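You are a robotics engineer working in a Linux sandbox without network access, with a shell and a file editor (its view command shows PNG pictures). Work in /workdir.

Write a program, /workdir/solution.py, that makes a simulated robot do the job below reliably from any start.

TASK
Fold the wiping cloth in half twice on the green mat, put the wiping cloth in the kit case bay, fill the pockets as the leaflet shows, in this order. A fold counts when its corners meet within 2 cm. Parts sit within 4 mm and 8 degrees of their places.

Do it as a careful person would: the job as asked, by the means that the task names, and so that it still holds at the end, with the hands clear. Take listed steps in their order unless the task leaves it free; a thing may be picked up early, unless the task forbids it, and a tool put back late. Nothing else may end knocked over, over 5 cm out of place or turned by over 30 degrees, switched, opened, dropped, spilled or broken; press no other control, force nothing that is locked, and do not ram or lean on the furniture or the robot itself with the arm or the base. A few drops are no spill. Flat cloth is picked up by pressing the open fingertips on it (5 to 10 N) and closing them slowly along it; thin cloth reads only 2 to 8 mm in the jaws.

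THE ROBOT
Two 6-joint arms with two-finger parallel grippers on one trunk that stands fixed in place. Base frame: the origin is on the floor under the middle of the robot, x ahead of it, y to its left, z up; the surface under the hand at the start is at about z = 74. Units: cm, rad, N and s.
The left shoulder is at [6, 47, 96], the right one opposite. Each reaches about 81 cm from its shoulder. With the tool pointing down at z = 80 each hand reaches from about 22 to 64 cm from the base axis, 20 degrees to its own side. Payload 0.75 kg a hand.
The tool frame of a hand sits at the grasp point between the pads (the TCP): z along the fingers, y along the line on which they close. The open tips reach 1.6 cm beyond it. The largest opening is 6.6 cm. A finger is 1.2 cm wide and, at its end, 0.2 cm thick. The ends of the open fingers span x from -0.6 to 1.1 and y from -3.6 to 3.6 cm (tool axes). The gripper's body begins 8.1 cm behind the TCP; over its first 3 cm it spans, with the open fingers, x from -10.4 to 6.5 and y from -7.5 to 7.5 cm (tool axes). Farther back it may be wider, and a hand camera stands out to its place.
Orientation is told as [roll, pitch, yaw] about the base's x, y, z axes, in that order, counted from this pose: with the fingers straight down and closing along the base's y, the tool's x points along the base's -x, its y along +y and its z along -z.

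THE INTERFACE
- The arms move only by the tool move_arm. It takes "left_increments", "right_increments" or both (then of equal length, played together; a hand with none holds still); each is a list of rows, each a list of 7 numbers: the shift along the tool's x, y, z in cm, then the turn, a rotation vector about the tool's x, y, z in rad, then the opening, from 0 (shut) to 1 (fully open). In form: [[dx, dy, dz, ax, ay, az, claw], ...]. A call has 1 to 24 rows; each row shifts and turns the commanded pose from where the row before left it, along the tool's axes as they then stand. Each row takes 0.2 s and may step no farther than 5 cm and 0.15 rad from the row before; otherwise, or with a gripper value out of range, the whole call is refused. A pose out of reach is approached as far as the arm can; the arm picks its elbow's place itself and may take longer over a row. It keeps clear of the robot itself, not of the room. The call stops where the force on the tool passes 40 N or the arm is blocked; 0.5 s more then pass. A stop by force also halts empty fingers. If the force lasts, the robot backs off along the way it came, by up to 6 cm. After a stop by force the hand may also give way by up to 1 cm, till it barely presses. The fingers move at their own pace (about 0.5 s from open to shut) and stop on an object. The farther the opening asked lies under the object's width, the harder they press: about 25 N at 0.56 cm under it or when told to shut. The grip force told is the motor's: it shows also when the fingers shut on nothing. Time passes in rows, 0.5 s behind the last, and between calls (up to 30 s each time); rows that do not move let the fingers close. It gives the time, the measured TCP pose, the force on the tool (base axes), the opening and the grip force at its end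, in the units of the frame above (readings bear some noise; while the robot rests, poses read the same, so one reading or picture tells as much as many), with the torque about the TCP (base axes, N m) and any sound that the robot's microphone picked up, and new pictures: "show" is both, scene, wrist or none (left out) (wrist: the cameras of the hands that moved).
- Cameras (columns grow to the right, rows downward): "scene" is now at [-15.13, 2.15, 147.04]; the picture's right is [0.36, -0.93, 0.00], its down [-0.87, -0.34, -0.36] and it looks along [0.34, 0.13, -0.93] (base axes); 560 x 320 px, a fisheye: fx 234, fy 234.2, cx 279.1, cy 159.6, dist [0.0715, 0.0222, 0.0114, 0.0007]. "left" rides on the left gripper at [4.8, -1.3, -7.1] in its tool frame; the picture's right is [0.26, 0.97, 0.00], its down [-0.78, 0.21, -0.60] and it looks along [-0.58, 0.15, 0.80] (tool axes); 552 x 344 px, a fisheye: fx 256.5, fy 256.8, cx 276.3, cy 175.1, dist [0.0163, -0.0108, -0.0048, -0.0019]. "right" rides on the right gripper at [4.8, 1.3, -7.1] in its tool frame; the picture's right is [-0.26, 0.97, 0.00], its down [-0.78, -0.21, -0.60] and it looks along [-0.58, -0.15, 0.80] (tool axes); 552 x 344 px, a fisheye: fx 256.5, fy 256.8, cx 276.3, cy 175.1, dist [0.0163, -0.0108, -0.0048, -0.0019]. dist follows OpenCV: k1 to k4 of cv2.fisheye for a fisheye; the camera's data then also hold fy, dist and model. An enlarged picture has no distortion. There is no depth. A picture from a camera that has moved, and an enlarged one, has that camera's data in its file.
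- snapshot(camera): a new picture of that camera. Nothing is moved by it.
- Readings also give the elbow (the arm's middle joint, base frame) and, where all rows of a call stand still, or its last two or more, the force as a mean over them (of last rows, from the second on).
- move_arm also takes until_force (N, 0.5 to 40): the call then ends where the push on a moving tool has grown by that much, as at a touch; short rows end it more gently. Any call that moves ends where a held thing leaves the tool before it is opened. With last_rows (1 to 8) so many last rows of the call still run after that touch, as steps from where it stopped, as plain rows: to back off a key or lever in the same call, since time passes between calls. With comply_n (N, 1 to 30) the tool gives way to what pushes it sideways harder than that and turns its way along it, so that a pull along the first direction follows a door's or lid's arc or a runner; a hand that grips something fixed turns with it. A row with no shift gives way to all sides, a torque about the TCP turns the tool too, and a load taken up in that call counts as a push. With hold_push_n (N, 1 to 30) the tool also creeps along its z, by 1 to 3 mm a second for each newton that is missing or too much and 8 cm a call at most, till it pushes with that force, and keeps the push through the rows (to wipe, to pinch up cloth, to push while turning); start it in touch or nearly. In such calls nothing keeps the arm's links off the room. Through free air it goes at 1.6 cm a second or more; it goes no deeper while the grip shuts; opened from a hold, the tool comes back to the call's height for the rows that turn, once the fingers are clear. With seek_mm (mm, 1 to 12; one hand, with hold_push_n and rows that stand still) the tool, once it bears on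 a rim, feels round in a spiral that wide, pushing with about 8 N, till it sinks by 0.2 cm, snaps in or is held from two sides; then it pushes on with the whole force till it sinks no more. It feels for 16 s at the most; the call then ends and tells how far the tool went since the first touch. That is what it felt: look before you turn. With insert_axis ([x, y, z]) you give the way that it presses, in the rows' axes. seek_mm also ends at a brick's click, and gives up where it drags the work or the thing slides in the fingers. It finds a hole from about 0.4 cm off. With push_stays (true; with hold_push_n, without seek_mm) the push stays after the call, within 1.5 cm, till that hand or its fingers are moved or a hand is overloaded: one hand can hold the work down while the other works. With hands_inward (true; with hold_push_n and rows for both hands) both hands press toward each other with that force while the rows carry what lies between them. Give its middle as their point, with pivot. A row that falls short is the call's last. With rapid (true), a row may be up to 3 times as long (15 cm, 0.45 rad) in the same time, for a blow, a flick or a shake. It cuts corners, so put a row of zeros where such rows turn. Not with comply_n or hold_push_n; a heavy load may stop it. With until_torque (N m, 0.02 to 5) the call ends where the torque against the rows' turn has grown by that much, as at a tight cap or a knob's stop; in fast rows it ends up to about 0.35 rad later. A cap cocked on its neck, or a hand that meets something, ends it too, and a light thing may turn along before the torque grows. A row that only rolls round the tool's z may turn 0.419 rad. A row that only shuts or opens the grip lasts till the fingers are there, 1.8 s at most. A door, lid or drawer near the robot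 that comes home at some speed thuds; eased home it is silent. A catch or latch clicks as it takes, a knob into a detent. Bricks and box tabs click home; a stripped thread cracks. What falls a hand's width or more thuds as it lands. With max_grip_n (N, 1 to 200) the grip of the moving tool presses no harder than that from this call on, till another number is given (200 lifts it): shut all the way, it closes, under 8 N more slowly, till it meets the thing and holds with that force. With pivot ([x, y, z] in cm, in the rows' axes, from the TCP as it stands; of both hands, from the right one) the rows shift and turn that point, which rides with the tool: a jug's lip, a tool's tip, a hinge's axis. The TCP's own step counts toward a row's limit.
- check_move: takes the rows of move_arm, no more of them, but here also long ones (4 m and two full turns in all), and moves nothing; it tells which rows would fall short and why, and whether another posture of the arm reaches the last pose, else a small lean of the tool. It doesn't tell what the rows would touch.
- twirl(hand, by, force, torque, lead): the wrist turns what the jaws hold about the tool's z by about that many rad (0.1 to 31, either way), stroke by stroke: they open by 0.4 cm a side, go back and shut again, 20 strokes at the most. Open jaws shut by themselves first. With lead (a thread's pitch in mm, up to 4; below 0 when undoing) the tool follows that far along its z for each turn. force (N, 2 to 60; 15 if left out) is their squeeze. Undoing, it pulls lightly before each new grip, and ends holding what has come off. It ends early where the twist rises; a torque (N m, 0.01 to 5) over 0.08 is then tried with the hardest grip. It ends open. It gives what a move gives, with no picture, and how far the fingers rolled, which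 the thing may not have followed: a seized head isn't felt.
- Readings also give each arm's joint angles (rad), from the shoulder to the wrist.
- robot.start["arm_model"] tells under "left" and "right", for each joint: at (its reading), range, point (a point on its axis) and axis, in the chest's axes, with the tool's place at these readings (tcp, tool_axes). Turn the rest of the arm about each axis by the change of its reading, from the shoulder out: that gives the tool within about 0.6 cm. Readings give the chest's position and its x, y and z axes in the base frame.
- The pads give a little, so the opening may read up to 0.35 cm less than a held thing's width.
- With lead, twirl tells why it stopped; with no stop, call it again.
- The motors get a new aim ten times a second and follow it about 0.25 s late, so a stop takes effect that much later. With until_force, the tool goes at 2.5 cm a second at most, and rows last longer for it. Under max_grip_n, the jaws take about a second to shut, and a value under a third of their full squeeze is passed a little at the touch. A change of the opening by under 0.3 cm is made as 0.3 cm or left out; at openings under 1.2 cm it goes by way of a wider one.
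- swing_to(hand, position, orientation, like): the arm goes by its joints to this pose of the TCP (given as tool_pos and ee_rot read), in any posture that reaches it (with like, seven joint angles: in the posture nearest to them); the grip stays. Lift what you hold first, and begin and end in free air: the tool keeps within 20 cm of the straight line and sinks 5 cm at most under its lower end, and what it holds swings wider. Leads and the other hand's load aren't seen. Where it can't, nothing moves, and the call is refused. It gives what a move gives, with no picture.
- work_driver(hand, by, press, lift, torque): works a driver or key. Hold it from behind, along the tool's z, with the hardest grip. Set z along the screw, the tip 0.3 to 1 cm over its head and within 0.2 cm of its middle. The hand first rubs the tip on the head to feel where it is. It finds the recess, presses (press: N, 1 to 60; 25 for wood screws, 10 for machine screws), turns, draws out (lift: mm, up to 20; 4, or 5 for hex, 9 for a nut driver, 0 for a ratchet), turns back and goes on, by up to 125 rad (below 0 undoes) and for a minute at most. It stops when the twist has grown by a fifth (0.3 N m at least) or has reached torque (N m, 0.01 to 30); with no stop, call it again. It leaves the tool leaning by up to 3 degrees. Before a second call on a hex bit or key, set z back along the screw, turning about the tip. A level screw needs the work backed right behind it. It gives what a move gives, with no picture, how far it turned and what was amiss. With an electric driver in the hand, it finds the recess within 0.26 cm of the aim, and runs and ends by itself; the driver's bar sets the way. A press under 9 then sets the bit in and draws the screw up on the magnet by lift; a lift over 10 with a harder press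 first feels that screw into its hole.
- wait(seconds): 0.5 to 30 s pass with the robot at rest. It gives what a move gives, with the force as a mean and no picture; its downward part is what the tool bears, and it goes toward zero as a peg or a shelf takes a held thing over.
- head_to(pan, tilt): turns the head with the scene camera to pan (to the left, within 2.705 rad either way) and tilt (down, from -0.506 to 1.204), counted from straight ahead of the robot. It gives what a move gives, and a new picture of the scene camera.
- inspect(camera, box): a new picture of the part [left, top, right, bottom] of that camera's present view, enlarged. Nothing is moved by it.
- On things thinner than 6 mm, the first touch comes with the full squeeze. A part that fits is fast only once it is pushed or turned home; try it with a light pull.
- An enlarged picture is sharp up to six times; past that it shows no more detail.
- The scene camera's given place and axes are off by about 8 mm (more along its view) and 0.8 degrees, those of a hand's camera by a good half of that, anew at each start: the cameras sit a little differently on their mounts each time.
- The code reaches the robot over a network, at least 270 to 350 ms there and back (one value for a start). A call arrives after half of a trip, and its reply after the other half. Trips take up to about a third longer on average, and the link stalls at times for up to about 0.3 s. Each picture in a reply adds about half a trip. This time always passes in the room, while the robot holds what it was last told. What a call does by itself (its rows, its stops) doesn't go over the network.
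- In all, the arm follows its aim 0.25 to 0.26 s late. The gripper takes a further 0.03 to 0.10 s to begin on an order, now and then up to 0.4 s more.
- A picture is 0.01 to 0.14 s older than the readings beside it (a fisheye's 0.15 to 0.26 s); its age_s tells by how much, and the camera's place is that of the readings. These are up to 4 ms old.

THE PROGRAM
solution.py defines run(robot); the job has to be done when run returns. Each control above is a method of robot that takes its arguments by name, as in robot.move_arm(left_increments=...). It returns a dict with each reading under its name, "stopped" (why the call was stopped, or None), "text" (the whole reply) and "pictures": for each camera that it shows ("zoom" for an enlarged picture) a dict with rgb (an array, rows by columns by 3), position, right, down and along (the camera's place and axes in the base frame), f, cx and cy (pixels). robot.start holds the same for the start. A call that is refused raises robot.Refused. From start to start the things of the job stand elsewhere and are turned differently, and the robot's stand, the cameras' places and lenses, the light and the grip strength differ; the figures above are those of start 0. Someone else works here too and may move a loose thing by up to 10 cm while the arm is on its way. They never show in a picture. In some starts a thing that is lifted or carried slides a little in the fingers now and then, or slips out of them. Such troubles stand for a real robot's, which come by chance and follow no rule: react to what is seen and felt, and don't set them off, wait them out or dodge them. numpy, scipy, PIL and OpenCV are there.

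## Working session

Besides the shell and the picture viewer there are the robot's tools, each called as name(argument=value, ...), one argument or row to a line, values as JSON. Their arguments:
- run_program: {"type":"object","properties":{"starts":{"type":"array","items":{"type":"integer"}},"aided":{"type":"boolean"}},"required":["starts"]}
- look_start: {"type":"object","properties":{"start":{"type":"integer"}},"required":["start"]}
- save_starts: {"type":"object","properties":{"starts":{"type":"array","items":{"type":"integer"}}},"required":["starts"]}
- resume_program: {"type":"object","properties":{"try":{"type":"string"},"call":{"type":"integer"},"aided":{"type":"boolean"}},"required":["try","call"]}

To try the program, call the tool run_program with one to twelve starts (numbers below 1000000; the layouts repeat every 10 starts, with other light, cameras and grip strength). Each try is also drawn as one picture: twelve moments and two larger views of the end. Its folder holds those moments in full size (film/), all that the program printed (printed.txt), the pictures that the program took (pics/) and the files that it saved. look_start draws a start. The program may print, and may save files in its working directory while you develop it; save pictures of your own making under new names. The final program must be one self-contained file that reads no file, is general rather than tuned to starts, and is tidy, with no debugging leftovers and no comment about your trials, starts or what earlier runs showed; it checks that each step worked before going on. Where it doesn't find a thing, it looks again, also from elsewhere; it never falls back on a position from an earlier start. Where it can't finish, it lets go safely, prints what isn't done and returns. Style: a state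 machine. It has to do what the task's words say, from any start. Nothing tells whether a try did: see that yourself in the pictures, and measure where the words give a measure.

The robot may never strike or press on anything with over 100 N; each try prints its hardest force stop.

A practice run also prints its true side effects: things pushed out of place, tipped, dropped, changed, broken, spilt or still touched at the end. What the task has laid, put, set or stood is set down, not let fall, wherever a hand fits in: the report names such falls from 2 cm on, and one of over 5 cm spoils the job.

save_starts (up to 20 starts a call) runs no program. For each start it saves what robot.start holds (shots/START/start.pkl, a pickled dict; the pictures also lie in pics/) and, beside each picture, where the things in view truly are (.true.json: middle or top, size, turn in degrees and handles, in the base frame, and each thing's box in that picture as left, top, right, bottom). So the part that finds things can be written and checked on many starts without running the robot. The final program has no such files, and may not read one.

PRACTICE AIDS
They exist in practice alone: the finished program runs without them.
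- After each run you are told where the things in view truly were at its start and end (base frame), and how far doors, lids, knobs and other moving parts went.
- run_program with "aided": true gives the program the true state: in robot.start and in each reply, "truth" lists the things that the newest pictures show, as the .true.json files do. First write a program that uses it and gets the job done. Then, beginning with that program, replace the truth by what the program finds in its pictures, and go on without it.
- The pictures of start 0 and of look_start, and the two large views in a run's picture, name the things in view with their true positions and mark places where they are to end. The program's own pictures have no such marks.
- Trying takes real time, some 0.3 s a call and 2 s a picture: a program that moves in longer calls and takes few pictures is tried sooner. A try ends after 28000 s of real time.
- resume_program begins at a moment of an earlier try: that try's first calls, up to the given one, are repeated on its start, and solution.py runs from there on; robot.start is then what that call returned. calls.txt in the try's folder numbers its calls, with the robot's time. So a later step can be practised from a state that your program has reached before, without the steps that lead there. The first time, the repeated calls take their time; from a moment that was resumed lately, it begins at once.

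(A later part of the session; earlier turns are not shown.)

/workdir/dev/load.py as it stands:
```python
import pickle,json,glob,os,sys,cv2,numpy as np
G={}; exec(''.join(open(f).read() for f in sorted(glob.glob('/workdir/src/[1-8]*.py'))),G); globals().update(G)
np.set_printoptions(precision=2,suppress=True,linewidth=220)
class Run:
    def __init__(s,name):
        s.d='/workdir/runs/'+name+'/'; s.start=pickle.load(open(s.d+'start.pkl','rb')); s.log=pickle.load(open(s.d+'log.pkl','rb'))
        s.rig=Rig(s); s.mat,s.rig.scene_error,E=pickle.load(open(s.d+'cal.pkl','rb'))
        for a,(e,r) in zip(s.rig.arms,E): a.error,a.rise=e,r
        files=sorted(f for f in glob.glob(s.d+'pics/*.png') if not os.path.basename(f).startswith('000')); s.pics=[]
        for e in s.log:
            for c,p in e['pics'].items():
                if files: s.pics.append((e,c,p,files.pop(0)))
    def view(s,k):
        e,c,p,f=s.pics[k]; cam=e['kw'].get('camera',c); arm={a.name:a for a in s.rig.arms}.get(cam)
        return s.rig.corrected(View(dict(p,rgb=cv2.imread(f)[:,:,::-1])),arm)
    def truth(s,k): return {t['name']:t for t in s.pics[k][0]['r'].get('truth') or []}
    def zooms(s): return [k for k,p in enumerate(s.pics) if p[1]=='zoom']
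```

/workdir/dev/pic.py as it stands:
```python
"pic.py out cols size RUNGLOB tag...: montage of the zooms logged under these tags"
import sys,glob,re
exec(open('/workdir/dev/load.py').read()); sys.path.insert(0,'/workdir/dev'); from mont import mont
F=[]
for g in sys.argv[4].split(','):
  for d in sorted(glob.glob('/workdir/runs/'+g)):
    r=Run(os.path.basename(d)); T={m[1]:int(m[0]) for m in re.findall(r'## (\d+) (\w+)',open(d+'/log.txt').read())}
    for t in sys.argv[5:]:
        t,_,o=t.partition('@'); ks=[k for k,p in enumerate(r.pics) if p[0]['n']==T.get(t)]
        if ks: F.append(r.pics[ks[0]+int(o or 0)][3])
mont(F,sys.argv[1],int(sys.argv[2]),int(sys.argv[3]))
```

View /workdir/view/a.png

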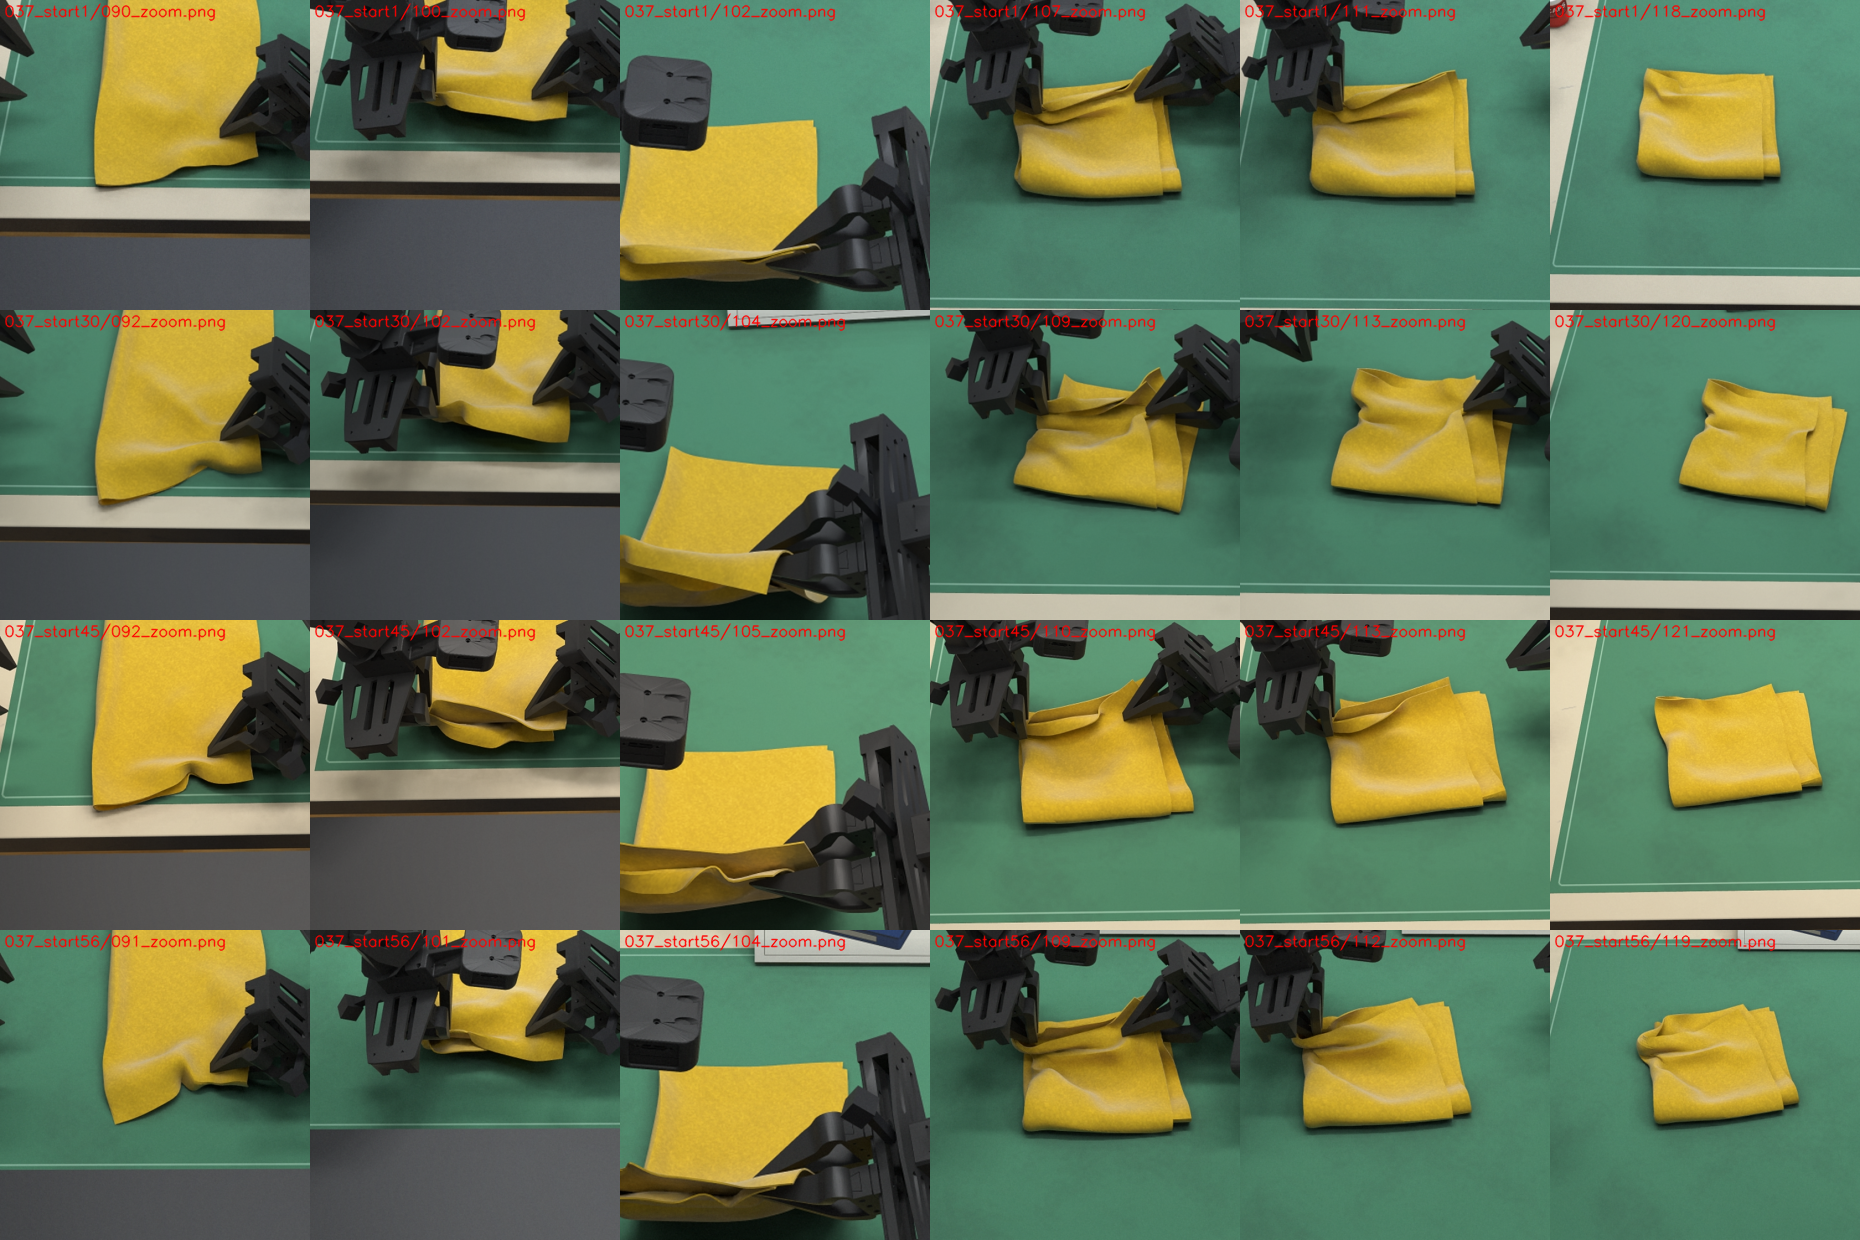

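```bash
cd /workdir; for s in 1 30 45 56 89 113 78; do echo "== $s"; grep -E "## .*(turned|pushed|arch|under|shut|held|lift2|top2|laid2|out2|fold2)|SHUT|LIFT" runs/037_start$s/log.txt | tail -n +3 | sed -E 's/ (True|False) .*//' | cut -c1-170; done
```

```text
== 1
## 49 turned [[59.7, -2.2, 74.1], [28.0, -2.6, 74.1], [27.1, -2.8, 74.1], [58.8, -2.4, 74.2]] 0.53 75.6 pairs [ 0.9  0.9 31.7 31.7] diag [32.6 30.8] xy 32.6
## 57 pushed [[59.7, -2.2, 74.1], [29.7, -2.4, 74.2], [29.5, -2.5, 74.1], [58.8, -2.4, 74.2]] 0.51 76.3 pairs [ 0.9  0.2 30.  29.3] diag [30.2 29.1] xy 30.2
## 63 arch [[59.7, -2.2, 74.1], [30.1, -2.5, 74.2], [29.9, -2.6, 74.2], [58.8, -2.4, 74.2]] 0.51 76.6 pairs [ 0.9  0.2 29.6 28.9] diag [29.8 28.7] xy 29.8
## 66 under [[59.7, -2.2, 74.1], [30.3, -2.5, 74.5], [30.1, -2.7, 74.4], [58.8, -2.4, 74.2]] 0.5 76.8 pairs [ 0.9  0.3 29.4 28.7] diag [29.6 28.5] xy 29.6
## 69 shut [[59.9, -2.2, 74.1], [30.4, -2.3, 75.1], [30.2, -2.9, 75.3], [59.0, -2.4, 74.2]] 0.5 77.1 pairs [ 0.9  0.7 29.5 28.8] diag [29.7 28.6] xy 29.7
69 SHUT r [32.55 -0.19 76.33] tilt [-0.5 47.2] F [1.9 6.2 4.2] Tx 0.53 gap 0.3 6.8
## 72 held [[59.9, -2.1, 74.1], [28.8, -2.1, 75.3], [28.7, -3.0, 75.8], [59.0, -2.4, 74.2]] 0.5 77.0 pairs [ 1.   1.  31.1 30.3] diag [31.3 30.2] xy 31.2
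79 LIFT l [29.63 10.17 79.32] tilt [  5.1 -16. ] F [-0.7 -3.6 -3. ] Tx -0.07 gap 0.3 32.7
79 LIFT r [30.53 -0.74 79.09] tilt [-0.7 46.4] F [ 3.4  7.8 -5. ] Tx -0.17 gap 0.3 7.0
## 80 lift2 [[58.5, -1.4, 74.1], [27.4, -2.0, 78.7], [27.1, -2.6, 79.5], [57.6, -1.6, 74.2]] 0.47 79.8 pairs [ 0.9  1.  31.4 31. ] diag [31.9 30.5] xy 31.4
## 82 top2 [[53.0, -2.6, 74.1], [29.6, -0.7, 89.1], [29.7, -1.7, 89.5], [52.1, -2.8, 74.2]] 0.37 89.5 pairs [ 0.9  1.1 27.9 27.1] diag [27.9 27.1] xy 23.5
## 86 laid2 [[53.6, -2.3, 74.1], [50.9, -0.6, 78.5], [51.8, -1.6, 78.0], [52.8, -2.4, 74.3]] 0.25 78.5 pairs [0.8 1.4 5.4 3.9] diag [4.4 4.9] xy 3.2
## 89 out2 [[53.1, -1.8, 74.1], [50.5, 0.4, 78.1], [50.9, -0.5, 78.1], [52.3, -1.7, 74.3]] 0.25 78.1 pairs [0.8 1.  5.3 4.2] diag [4.7 4.7] xy 3.4
## 95 fold2 [[53.1, -1.8, 74.1], [52.4, 0.1, 74.8], [53.0, -0.7, 74.6], [52.4, -1.7, 74.3]] 0.26 77.6 pairs [0.7 1.  2.1 1.2] diag [1.2 1.9] xy 2.0
== 30
## 49 turned [[59.0, 2.7, 74.1], [27.5, 3.8, 74.1], [26.8, 3.1, 74.3], [58.2, 2.4, 74.2]] 0.51 75.6 pairs [ 0.9  1.  31.5 31.4] diag [32.2 30.7] xy 32.2
## 57 pushed [[59.0, 2.7, 74.1], [30.3, 4.2, 74.3], [29.9, 3.4, 74.7], [58.2, 2.4, 74.2]] 0.48 77.5 pairs [ 0.9  1.  28.7 28.3] diag [29.1 28. ] xy 29.1
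## 63 arch [[59.0, 2.7, 74.1], [30.4, 4.1, 74.3], [30.0, 3.3, 74.7], [58.2, 2.4, 74.2]] 0.48 77.5 pairs [ 0.9  1.  28.6 28.2] diag [29.  27.9] xy 29.0
## 66 under [[59.0, 2.7, 74.1], [31.3, 4.3, 74.5], [30.6, 3.3, 74.6], [58.2, 2.4, 74.2]] 0.48 77.5 pairs [ 0.9  1.2 27.7 27.6] diag [28.4 27. ] xy 28.4
## 69 shut [[58.9, 2.6, 74.1], [30.6, 5.1, 74.9], [29.8, 3.3, 74.6], [58.1, 2.3, 74.2]] 0.48 77.1 pairs [ 0.9  2.  28.4 28.3] diag [29.1 27.7] xy 29.1
69 SHUT r [33.79  5.78 76.08] tilt [ 1.8 46.8] F [3.5 7.1 1.2] Tx 0.33 gap 0.31 6.1
## 72 held [[57.8, 2.3, 74.1], [29.0, 4.9, 74.9], [29.1, 2.7, 74.2], [57.0, 2.0, 74.2]] 0.48 77.1 pairs [ 0.9  2.3 28.9 27.9] diag [28.7 28.2] xy 28.9
79 LIFT l [29.31 15.98 79.22] tilt [  4.4 -16.1] F [-1.7 -1.7 -3.9] Tx -0.11 gap 0.44 5.1
79 LIFT r [31.45  5.35 78.54] tilt [ 1.2 46. ] F [ 2.9  5.6 -4. ] Tx -0.12 gap 0.31 6.4
## 80 lift2 [[56.5, 2.0, 74.1], [27.9, 4.9, 77.2], [27.0, 3.3, 77.0], [55.7, 1.8, 74.2]] 0.45 79.8 pairs [ 0.8  1.8 28.9 28.9] diag [29.7 28.1] xy 29.5
## 82 top2 [[49.2, -0.7, 74.1], [28.1, 6.7, 88.6], [27.1, 4.8, 88.8], [48.4, -0.8, 74.2]] 0.36 89.5 pairs [ 0.8  2.2 26.6 26.4] diag [27.1 26. ] xy 22.8
## 86 laid2 [[49.3, -1.5, 74.1], [47.1, 4.2, 79.5], [49.1, 2.9, 79.3], [48.8, -1.7, 74.1]] 0.26 79.5 pairs [0.5 2.4 8.2 6.9] diag [6.8 8.2] xy 6.1
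## 89 out2 [[50.0, -1.7, 74.1], [50.8, 2.4, 76.1], [51.1, 0.2, 75.2], [49.6, -1.9, 74.1]] 0.27 78.3 pairs [0.4 2.4 4.6 2.8] diag [2.5 4.9] xy 4.5
## 95 fold2 [[49.2, -4.6, 74.1], [50.0, -1.5, 74.6], [51.0, -3.1, 74.4], [48.7, -4.9, 74.1]] 0.27 78.1 pairs [0.6 1.9 3.2 2.9] diag [2.4 3.7] xy 3.6
== 45
## 49 turned [[58.8, -1.6, 74.1], [26.9, -0.8, 74.1], [26.4, -1.5, 74.3], [58.1, -2.0, 74.1]] 0.53 75.6 pairs [ 0.8  0.9 31.9 31.7] diag [32.4 31.2] xy 32.4
## 57 pushed [[58.8, -1.6, 74.1], [29.0, -0.5, 74.3], [28.6, -1.4, 74.4], [58.1, -2.0, 74.1]] 0.51 76.8 pairs [ 0.8  1.  29.8 29.5] diag [30.2 29.1] xy 30.2
## 63 arch [[58.8, -1.6, 74.1], [29.2, -0.5, 74.3], [28.9, -1.4, 74.5], [58.1, -2.0, 74.1]] 0.5 76.9 pairs [ 0.8  1.  29.6 29.2] diag [29.9 28.9] xy 29.9
## 66 under [[58.8, -1.6, 74.1], [29.7, -0.6, 74.2], [29.4, -1.5, 74.3], [58.1, -2.0, 74.1]] 0.5 77.0 pairs [ 0.8  1.  29.1 28.7] diag [29.4 28.4] xy 29.4
## 69 shut [[58.8, -1.6, 74.1], [29.7, -0.4, 75.1], [29.6, -1.5, 75.7], [58.1, -2.0, 74.1]] 0.5 77.5 pairs [ 0.8  1.3 29.1 28.5] diag [29.2 28.5] xy 29.2
69 SHUT r [32.66  1.48 76.24] tilt [ 1.3 47.3] F [2.  7.  4.6] Tx 0.54 gap 0.29 3.3
## 72 held [[58.9, -1.5, 74.1], [27.9, -0.1, 75.5], [27.6, -1.8, 76.3], [58.3, -2.0, 74.1]] 0.51 77.3 pairs [ 0.8  1.9 31.1 30.8] diag [31.4 30.5] xy 31.3
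79 LIFT l [30.28 11.71 79.12] tilt [  3.8 -15.9] F [-1.2  0.4 -2.6] Tx -0.10 gap 0.86 22.9
79 LIFT r [30.86  0.66 78.61] tilt [ 0.9 46.2] F [ 3.   2.8 -3.5] Tx -0.13 gap 0.26 3.3
## 80 lift2 [[58.2, -1.4, 74.1], [27.1, -0.7, 78.1], [26.8, -1.7, 80.8], [57.5, -1.9, 74.1]] 0.47 80.8 pairs [ 0.9  2.9 31.4 31.4] diag [32.1 30.7] xy 31.4
## 82 top2 [[52.4, -3.3, 74.1], [28.7, 1.0, 89.5], [30.2, -0.9, 90.9], [51.7, -3.7, 74.1]] 0.37 90.9 pairs [ 0.8  2.8 28.6 27.4] diag [27.9 28.1] xy 24.1
## 86 laid2 [[53.6, -2.8, 74.1], [50.8, -0.7, 79.1], [51.5, -2.5, 78.9], [53.1, -3.4, 74.1]] 0.26 79.1 pairs [0.8 1.9 6.1 5.1] diag [5.2 6.1] xy 3.5
## 89 out2 [[53.5, -4.7, 74.1], [51.9, -1.3, 77.0], [53.2, -1.3, 76.8], [53.0, -5.3, 74.1]] 0.27 78.2 pairs [0.8 1.3 4.7 4.8] diag [4.4 5.1] xy 4.1
## 95 fold2 [[53.5, -4.7, 74.1], [52.8, -1.4, 75.1], [54.0, -1.3, 74.9], [53.0, -5.3, 74.1]] 0.29 77.4 pairs [0.8 1.2 3.5 4.2] diag [3.5 4. ] xy 4.1
== 56
## 49 turned [[59.4, -1.5, 74.1], [27.9, -1.4, 74.1], [27.1, -1.7, 74.2], [58.5, -1.8, 74.2]] 0.52 75.6 pairs [ 1.   0.9 31.5 31.4] diag [32.3 30.6] xy 32.3
## 57 pushed [[59.4, -1.5, 74.1], [29.6, -0.9, 74.4], [28.9, -1.1, 74.9], [58.5, -1.8, 74.2]] 0.49 77.1 pairs [ 1.   0.9 29.8 29.6] diag [30.5 28.9] xy 30.5
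## 63 arch [[59.4, -1.5, 74.1], [29.8, -1.0, 74.2], [29.0, -1.1, 75.0], [58.5, -1.8, 74.2]] 0.49 77.1 pairs [ 1.   1.1 29.6 29.5] diag [30.4 28.7] xy 30.4
## 66 under [[59.4, -1.5, 74.1], [29.9, -0.9, 74.7], [29.5, -1.3, 75.0], [58.5, -1.8, 74.2]] 0.49 77.3 pairs [ 1.   0.6 29.5 29. ] diag [29.9 28.6] xy 29.9
## 69 shut [[59.6, -1.4, 74.1], [30.3, -1.0, 75.2], [30.0, -1.6, 75.4], [58.8, -1.7, 74.2]] 0.47 77.5 pairs [ 0.9  0.7 29.3 28.8] diag [29.6 28.5] xy 29.6
69 SHUT r [32.64  1.21 76.28] tilt [ 1.  47.5] F [3.8 7.4 3.5] Tx 0.26 gap 0.36 5.2
## 72 held [[59.8, -1.3, 74.1], [29.3, -1.3, 75.1], [29.2, -1.4, 75.3], [58.9, -1.8, 74.2]] 0.48 77.3 pairs [ 1.   0.2 30.5 29.7] diag [30.6 29.6] xy 30.6
79 LIFT l [29.63  9.53 78.69] tilt [  3.6 -15.6] F [-0.6 -1.2 -3.4] Tx -0.10 gap 0.2 33.0
79 LIFT r [30.28  0.46 78.49] tilt [ 0.8 46.3] F [ 2.6  5.5 -4. ] Tx -0.13 gap 0.22 32.8
## 80 lift2 [[58.0, -2.3, 74.1], [27.2, -1.2, 77.9], [26.5, -1.5, 78.6], [57.1, -2.7, 74.2]] 0.47 79.7 pairs [ 1.   1.  31.1 30.9] diag [31.8 30.2] xy 31.5
## 82 top2 [[51.5, -4.4, 74.1], [28.2, 0.9, 90.0], [28.2, -0.2, 90.4], [50.6, -4.7, 74.2]] 0.37 90.4 pairs [ 1.   1.2 28.7 28. ] diag [28.7 28. ] xy 23.9
## 86 laid2 [[52.6, -4.1, 74.1], [48.7, -1.5, 79.8], [49.5, -2.4, 79.2], [51.7, -4.6, 74.2]] 0.25 79.8 pairs [1.  1.3 7.4 5.9] diag [6.2 7.1] xy 4.7
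## 89 out2 [[53.0, -1.4, 74.1], [52.1, 2.5, 75.1], [53.2, 2.0, 74.6], [52.2, -2.0, 74.2]] 0.25 77.2 pairs [1.  1.3 4.1 4.1] diag [3.4 4.6] xy 4.5
## 95 fold2 [[53.1, -0.8, 74.1], [51.7, 3.1, 75.4], [53.3, 2.5, 74.4], [52.3, -1.4, 74.2]] 0.26 77.4 pairs [1.  2.  4.3 4. ] diag [3.3 4.7] xy 4.5
== 89
## 49 turned [[59.2, -2.2, 74.1], [27.6, -1.9, 74.1], [27.0, -2.3, 74.3], [58.4, -2.3, 74.3]] 0.52 75.6 pairs [ 0.8  0.7 31.6 31.4] diag [32.2 30.8] xy 32.2
## 57 pushed [[59.5, -2.1, 74.1], [28.7, -1.3, 74.1], [27.9, -1.3, 74.3], [58.7, -2.3, 74.3]] 0.5 75.6 pairs [ 0.8  0.8 30.8 30.8] diag [31.6 30. ] xy 31.6
## 63 arch [[59.7, -2.1, 74.1], [28.9, -1.3, 74.1], [28.1, -1.3, 74.3], [58.9, -2.2, 74.3]] 0.5 75.6 pairs [ 0.8  0.8 30.8 30.8] diag [31.6 30. ] xy 31.6
## 66 under [[59.8, -2.1, 74.1], [30.1, 0.2, 74.1], [28.0, -0.3, 74.6], [58.9, -2.2, 74.3]] 0.49 76.0 pairs [ 0.9  2.2 29.8 31. ] diag [31.9 28.9] xy 31.9
## 69 shut [[59.8, -2.1, 74.1], [30.0, 1.1, 74.1], [27.8, -0.1, 75.8], [58.9, -2.2, 74.3]] 0.49 76.8 pairs [ 0.9  3.  30.  31.2] diag [32.1 29.1] xy 32.1
69 SHUT r [32.22  0.86 76.17] tilt [ 0.3 46.9] F [2.9 5.3 1.9] Tx 0.34 gap 0.29 29.0
## 72 held [[59.6, -2.2, 74.1], [29.0, 0.5, 74.1], [26.7, -0.5, 75.9], [58.7, -2.4, 74.3]] 0.51 76.6 pairs [ 0.9  3.1 30.7 32.1] diag [33.  29.8] xy 32.9
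79 LIFT l [30.67 12.33 79.19] tilt [  4.5 -16. ] F [-0.4 -2.6 -3.4] Tx -0.11 gap 0.32 12.7
79 LIFT r [30.33  0.3  78.98] tilt [-0.1 46.3] F [ 3.2  5.3 -4.4] Tx -0.17 gap 0.29 29.1
## 80 lift2 [[58.2, -2.3, 74.1], [27.7, 1.0, 76.7], [26.0, -0.4, 79.3], [57.2, -2.6, 74.3]] 0.47 80.0 pairs [ 1.1  3.4 30.8 31.7] diag [32.7 29.8] xy 32.3
## 82 top2 [[52.4, -4.9, 74.1], [28.5, 2.2, 87.3], [29.1, 0.4, 90.0], [51.4, -5.1, 74.3]] 0.39 90.0 pairs [ 1.   3.3 28.2 27.8] diag [28.7 27.3] xy 24.9
## 86 laid2 [[53.7, -4.5, 74.1], [50.1, -0.3, 77.0], [51.8, -3.2, 77.5], [52.8, -4.9, 74.3]] 0.25 78.1 pairs [1.  3.4 6.2 3.8] diag [4.1 6. ] xy 5.5
## 89 out2 [[53.2, -6.9, 74.1], [52.8, -1.8, 76.4], [54.2, -1.3, 74.1], [52.2, -7.2, 74.3]] 0.26 78.0 pairs [1.1 2.7 5.6 6.2] diag [5.7 5.8] xy 6.2
## 95 fold2 [[53.2, -6.9, 74.1], [52.7, -2.5, 76.1], [54.5, -2.3, 74.3], [52.2, -7.2, 74.3]] 0.29 77.6 pairs [1.1 2.6 4.9 5.4] diag [4.8 5.1] xy 5.4
== 113
## 49 turned [[59.7, -1.8, 74.1], [28.4, -2.5, 74.1], [27.7, -2.9, 74.4], [59.0, -1.9, 74.3]] 0.51 75.6 pairs [ 0.7  0.9 31.3 31.3] diag [32.  30.6] xy 32.0
## 57 pushed [[60.3, -1.6, 74.1], [30.7, -2.2, 74.1], [30.0, -2.3, 74.1], [59.6, -1.8, 74.3]] 0.48 76.6 pairs [ 0.8  0.7 29.6 29.6] diag [30.3 28.9] xy 30.3
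## 63 arch [[60.3, -1.6, 74.1], [30.8, -2.2, 74.1], [30.1, -2.3, 74.1], [59.6, -1.8, 74.3]] 0.48 76.7 pairs [ 0.8  0.7 29.5 29.5] diag [30.2 28.8] xy 30.2
## 66 under [[60.3, -1.6, 74.1], [30.8, -2.1, 74.5], [30.1, -2.3, 74.4], [59.6, -1.8, 74.3]] 0.48 77.0 pairs [ 0.8  0.7 29.5 29.5] diag [30.2 28.8] xy 30.2
## 69 shut [[60.6, -1.5, 74.1], [30.3, -1.6, 75.8], [29.7, -1.8, 75.8], [59.9, -1.7, 74.3]] 0.48 76.9 pairs [ 0.8  0.6 30.3 30.2] diag [30.9 29.6] xy 30.9
69 SHUT r [32.75 -0.05 76.25] tilt [-1.3 46.8] F [0.9 3.8 4.7] Tx 0.09 gap 0.22 28.1
## 72 held [[60.8, -1.5, 74.1], [28.8, -1.7, 75.8], [28.3, -2.0, 75.9], [60.1, -1.6, 74.2]] 0.51 76.8 pairs [ 0.7  0.6 32.  31.8] diag [32.6 31.3] xy 32.5
79 LIFT l [37.72  8.89 78.65] tilt [  3.7 -15.5] F [-2.5 -2.1 -3.8] Tx -0.11 gap 0.28 4.3
79 LIFT r [30.75 -0.25 79.28] tilt [-1.4 46.5] F [ 3.5  6.1 -4.5] Tx -0.10 gap 0.22 28.6
## 80 lift2 [[59.5, -3.7, 74.1], [28.4, -1.8, 78.9], [27.8, -1.3, 80.2], [58.6, -3.9, 74.3]] 0.46 80.2 pairs [ 0.9  1.5 31.5 31.5] diag [32.4 30.6] xy 31.8
## 82 top2 [[49.9, 2.0, 74.1], [29.6, -1.0, 89.2], [29.7, -1.4, 89.5], [48.0, 2.0, 74.3]] 0.35 89.5 pairs [ 1.9  0.5 25.5 24. ] diag [25.6 23.9] xy 20.5
## 86 laid2 [[49.3, 2.1, 74.1], [48.5, 3.4, 77.8], [48.3, 2.1, 77.5], [47.3, 2.2, 74.3]] 0.22 80.0 pairs [2.  1.3 4.  3.4] diag [3.5 3.9] xy 2.0
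## 89 out2 [[49.2, 1.9, 74.1], [48.4, 3.5, 77.9], [48.4, 2.2, 77.5], [47.3, 1.9, 74.3]] 0.22 77.9 pairs [1.9 1.4 4.2 3.4] diag [3.5 4.1] xy 1.9
## 95 fold2 [[49.3, -1.7, 74.1], [49.6, 1.0, 76.4], [50.0, -0.3, 74.1], [47.4, -1.5, 74.3]] 0.22 78.1 pairs [1.9 2.7 3.6 2.9] diag [1.6 3.9] xy 3.3
== 78
## 49 turned [[59.5, -2.4, 74.1], [27.8, -3.5, 74.1], [27.2, -4.1, 74.2], [58.8, -2.4, 74.3]] 0.52 75.6 pairs [ 0.7  0.9 31.7 31.6] diag [32.3 31. ] xy 32.3
## 57 pushed [[59.5, -2.4, 74.1], [30.6, -3.3, 74.3], [30.2, -3.7, 74.5], [58.8, -2.4, 74.3]] 0.49 77.3 pairs [ 0.7  0.6 28.9 28.6] diag [29.3 28.2] xy 29.3
## 63 arch [[59.5, -2.4, 74.1], [30.8, -3.3, 74.3], [30.3, -3.7, 74.5], [58.8, -2.4, 74.3]] 0.49 77.3 pairs [ 0.7  0.7 28.7 28.5] diag [29.2 28. ] xy 29.2
## 66 under [[59.5, -2.4, 74.1], [31.5, -3.2, 74.5], [30.7, -3.7, 74.3], [58.8, -2.4, 74.3]] 0.48 77.0 pairs [ 0.7  1.  28.  28.1] diag [28.8 27.3] xy 28.8
## 69 shut [[59.5, -2.4, 74.1], [31.2, -2.7, 75.7], [31.1, -3.9, 74.5], [58.8, -2.4, 74.3]] 0.48 77.1 pairs [ 0.7  1.7 28.3 27.7] diag [28.4 27.6] xy 28.4
69 SHUT r [34.51 -1.01 76.26] tilt [-2.2 47.1] F [3.6 5.9 3. ] Tx 0.31 gap 0.26 22.1
## 72 held [[58.7, -2.6, 74.1], [29.6, -2.5, 75.4], [29.0, -3.0, 74.6], [58.0, -2.7, 74.3]] 0.47 77.1 pairs [ 0.7  1.1 29.1 29. ] diag [29.7 28.4] xy 29.7
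79 LIFT l [37.72  6.08 78.47] tilt [  4.7 -15.9] F [-3.5 -4.5 -2.6] Tx 0.03 gap 0.26 4.7
79 LIFT r [32.6  -1.25 79.5 ] tilt [-1.8 47. ] F [ 6.8  6.9 -5.8] Tx -0.14 gap 0.23 22.0
## 80 lift2 [[58.1, -3.9, 74.1], [29.2, -2.7, 79.2], [28.1, -3.8, 78.4], [56.7, -4.0, 74.2]] 0.45 80.2 pairs [ 1.4  1.7 29.4 28.9] diag [30.3 28. ] xy 30.0
## 82 top2 [[48.5, 0.4, 74.1], [28.0, -1.9, 89.1], [27.7, -3.7, 90.2], [44.5, -0.1, 74.2]] 0.33 90.2 pairs [ 4.   2.1 25.5 23.5] diag [26.6 22.3] xy 21.2
## 86 laid2 [[48.2, 0.3, 74.1], [46.7, 1.8, 78.5], [47.3, -0.2, 79.2], [44.2, 0.0, 74.2]] 0.23 79.2 pairs [4.  2.2 4.9 5.9] diag [5.2 5.3] xy 4.0
## 89 out2 [[48.2, 0.2, 74.1], [46.9, 1.6, 78.4], [47.6, -0.4, 79.0], [44.2, -0.1, 74.2]] 0.23 79.0 pairs [4.  2.2 4.7 5.9] diag [5.  5.3] xy 4.0
## 95 fold2 [[48.1, -3.0, 74.1], [47.0, -2.7, 76.5], [47.3, -4.9, 76.3], [44.1, -3.0, 74.2]] 0.23 78.0 pairs [4.  2.2 2.7 4.3] diag [3.  3.7] xy 4.0
```

```bash
cd /workdir; python3 dev/pic.py view/a.png 6 310 '037_start1,037_start12,037_start45,037_start89,037_start106' pushed arch arch@1 under under@1 shut
```

```text
(no output)
```

View /workdir/view/a.png

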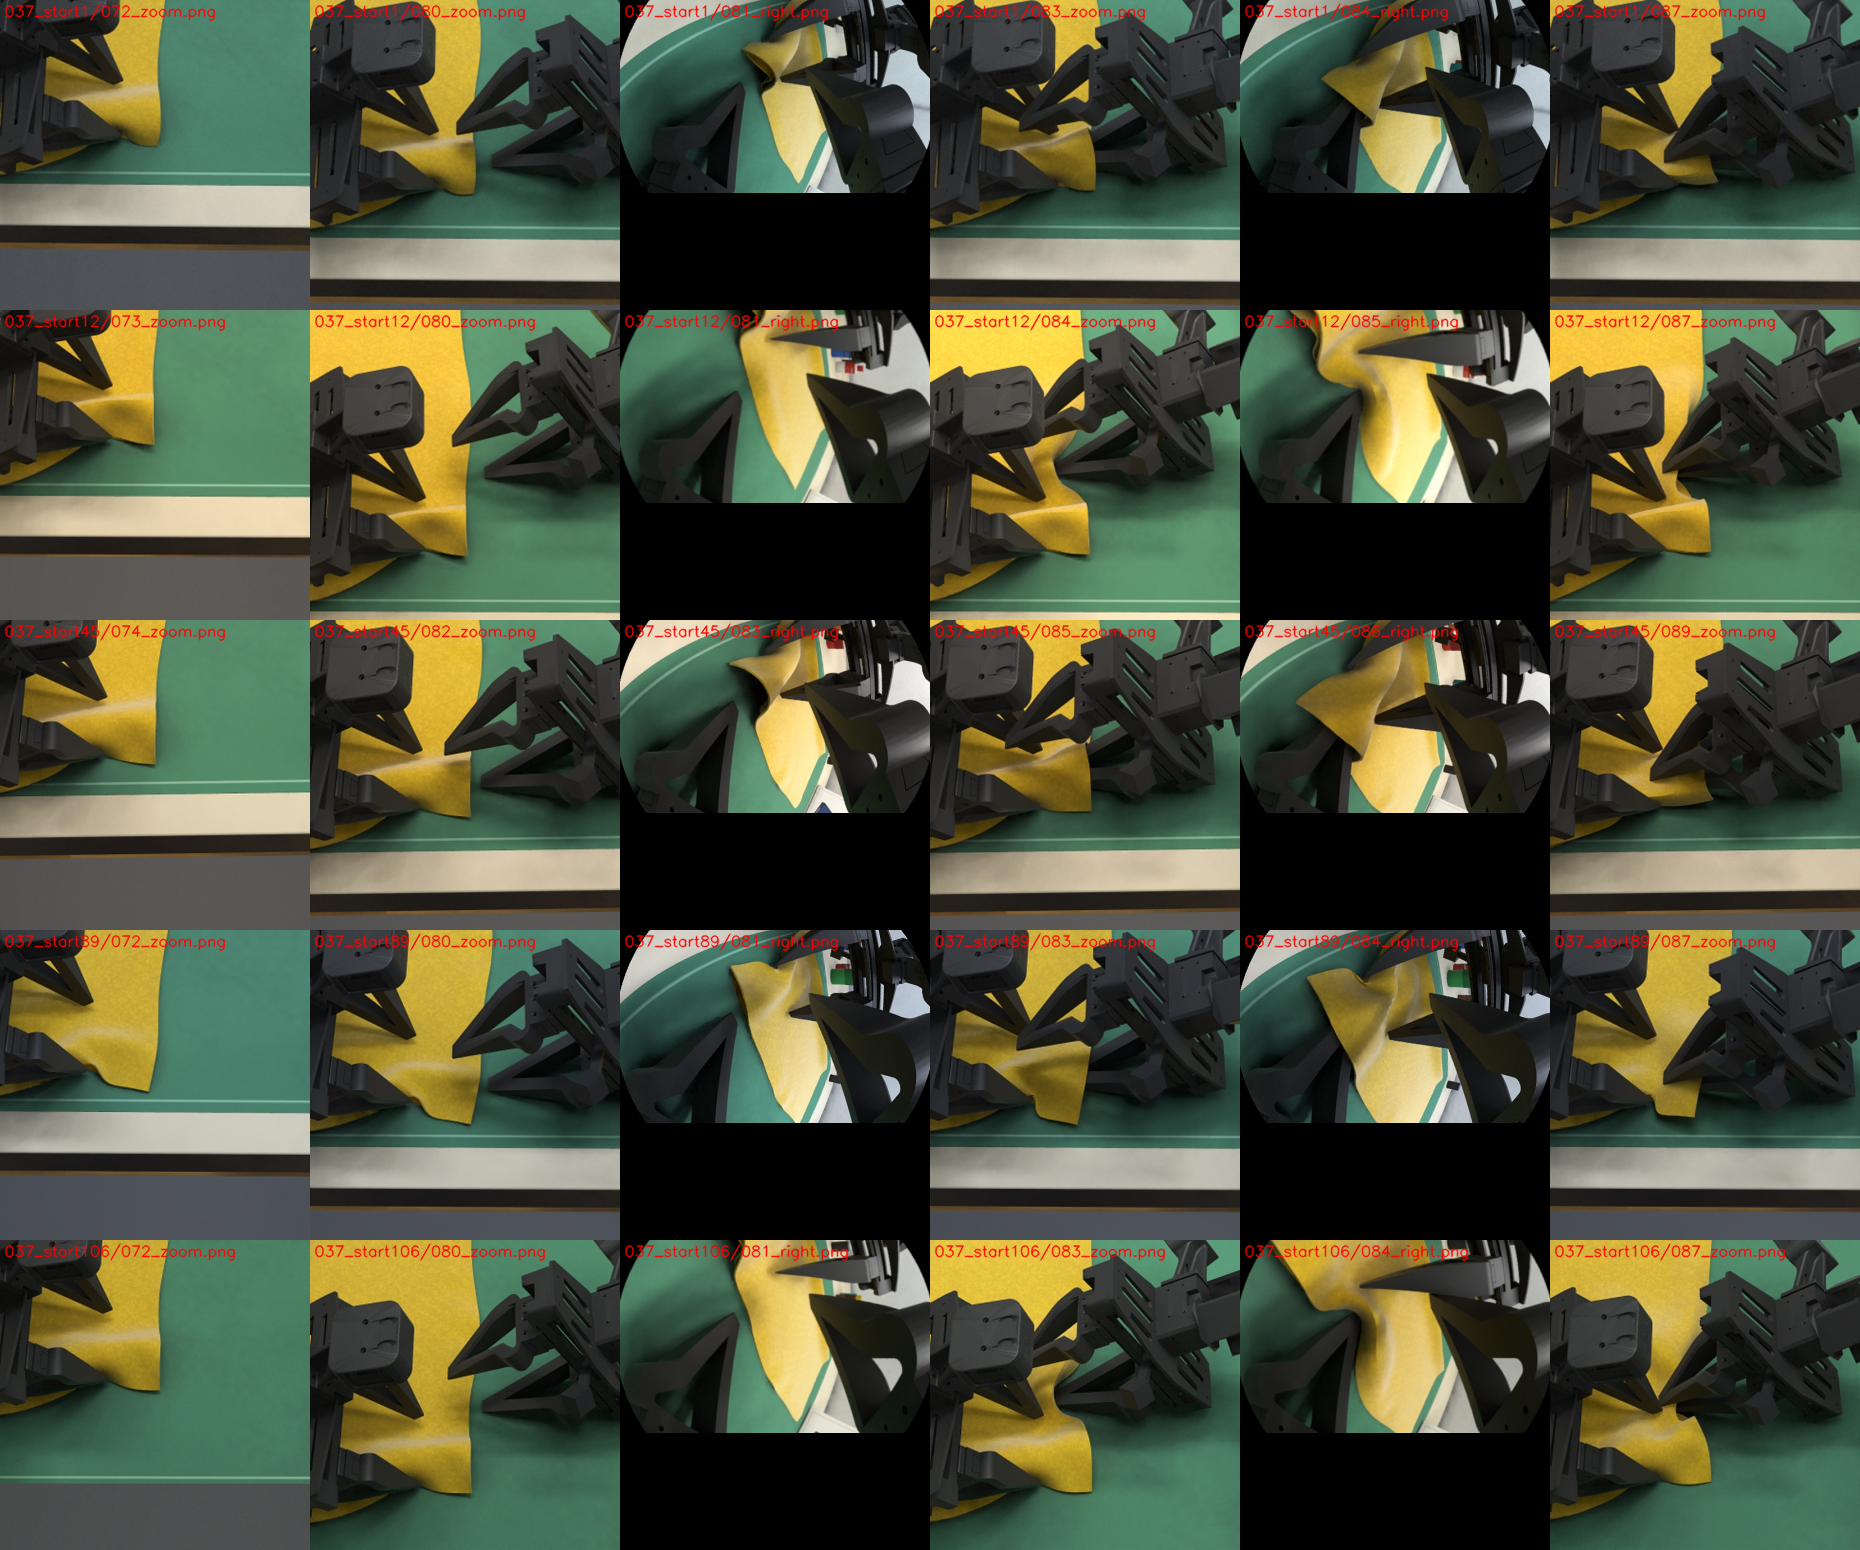

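```bash
cd /workdir; ls runs | sed 's/_.*//' | uniq -c | awk '{printf "%s:%s ",$2,$1}'; echo; for n in $(seq -w 8 34); do d=$(ls -d runs/0${n}_* | head -1); echo "--- $d"; grep -h -m1 VAR $d/log.txt | cut -c1-160; grep -h -E "##" $d/log.txt | awk '{printf "%s ",$3}' | cut -c1-200; echo; done
```

```text
002:1 003:3 004:3 005:6 006:6 007:12 008:9 009:8 010:8 011:8 012:8 013:12 014:8 015:8 016:8 017:8 018:1 019:1 020:8 021:10 022:12 023:12 024:12 025:1 026:1 027:1 028:12 029:12 030:12 031:12 032:12 033:12 034:12 035:12 036:12 037:12 
--- runs/008_start300
VAR 2.7 7 0.008
start 

--- runs/009_start400

--- runs/010_start601
VAR2 4.3 5
start lifted1 hang1 laid1 fold1 lifted2 hang2 laid2 fold2 lifted3 hang3 laid3 bay 

--- runs/011_start101
VAR 5 0
start lifted1 hang1 laid1 fold1 lifted2 hang2 laid2 fold2 

--- runs/012_start262
VAR 4.5 0.5
start lifted1 hang1 fold1 up2 laid2 fold2 hang3 over laid3 bay 

--- runs/013_start501
VAR 0.15 0
start lifted1 hang1 fold1 lifted2 hang2 laid2 fold2 hang3 laid3 bay 

--- runs/014_start600
VAR 4.8 0.3
start hang1 half1 laid1 fold1 hang2 half2 laid2 fold2 hang3 laid3 bay 

--- runs/015_start800
VAR 6 0 3
start fold1 fix1 fix1 fix1 fix1 up2 laid2 fold2 

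--- runs/016_start0
VAR 0.35 1.5
start placed pulled1 up1 laid1 fold1 turned turned pulled2 up2 laid2 fold2 

--- runs/017_start201
VAR 0.3 1.5 0 4
start placed pulled1 up1 laid1 fold1 turned pulled2 up2 laid2 fold2 hang3 laid3 bay 

--- runs/018_start377
fold2 hang3 half3 laid3 bay 

--- runs/019_start377
fold1 pat pat up up up end 

--- runs/020_start405
VAR 6.6 15 0 -1
start placed hang1 fold1 hang2 fold2 half3 in3 bay 

--- runs/021_start605
VAR 1.0 12 0
start placed lift1 

--- runs/022_start801
VAR A 0
start placed lift1 hang1 fold1 turned lift2 hang2 fold2 lift3 half3 in3 bay 

--- runs/023_start301
VAR 1.5 4.6
start placed lift1 hang1 fold1 turned lift2 

--- runs/024_start401
VAR {'inset3': 8}
start fold1 turned fold2 twisted lift3 half3 in3 bay 

--- runs/025_start503
VAR 0
land open fold2 

--- runs/026_start503
VAR 1
land open swept fold2 

--- runs/027_start503
VAR 2
land open fold2 

--- runs/028_start1
VAR {'facing': 1, 'side': 0.55, 'lead': 0.1}
start fold1 turned lift2 top2 up2 laid2 fold2 

--- runs/029_start1
VAR {'op2': 4.2, 'hem': 4.6, 'mode': 'scoop', 'inset3': 5}
start fold1 turned lift2 top2 up2 laid2 fold2 twisted lift3 half3 in3 bay 

--- runs/030_start201
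VAR {'op2': 3.8, 'hem': 3.2, 'op3': 4.5, 'high3': 6.8, 'lead3': 0.65} PS
start fold1 turned lift2 top2 up2 laid2 fold2 postP postS twisted lift3 half3 in3 bay 

--- runs/031_start600
VAR {'op2': 4.4, 'hem': 3.8000000000000003, 'thick2': 0.08, 'force2': 7, 'iron': 2, 'strokes': ((12, 10), (6.5, 5.3), (2.2, 1.6)), 'op3': 4.5, 'thick3': 0.5}
start fold1 turned lift2 top2 up2 laid2 fold2 iron0 iron1 iron2 ironed twisted lift3 half3 in3 bay 

--- runs/032_start721
VAR {'op2': 4.6, 'force2': 8, 'insets': (2.0, 2.3), 'shift1': 0, 'spin': 1, 'arm': 11, 'leadin': 0, 'skew1': -0.015, 'pin': 4.5, 'under': 2.3, 'saw': 0, 'ramp':
start 

--- runs/033_start1
VAR {'op2': 5.0, 'force2': 7, 'low': 1.2, 'sweep': 0, 'side': 0.5, 'facing': 1, 'pin': 5, 'under': 2.8, 'saw': 0, 'ramp': 1.05, 'down': 3}
start fold1 turned lift2 hang2 up2 laid2 fold2 twisted down3 under3 shut3 lift3 rim3 half3 in3 bay 

--- runs/034_start1
VAR {'span': 4.3, 'base': 2.9, 'op2': 5.8, 'fr': 4, 'f2': 6, 'first': 0, 'pin': 5, 'under': 2.8, 'saw': 0, 'ramp': 1.05, 'down': 3, 'hang3': 0}
start fold1 turned ruck0 ruck1 ruck2 pinched hang laid fold2 twisted down3 under3 shut3 lift3 rim3 half3 in3 bay 
```

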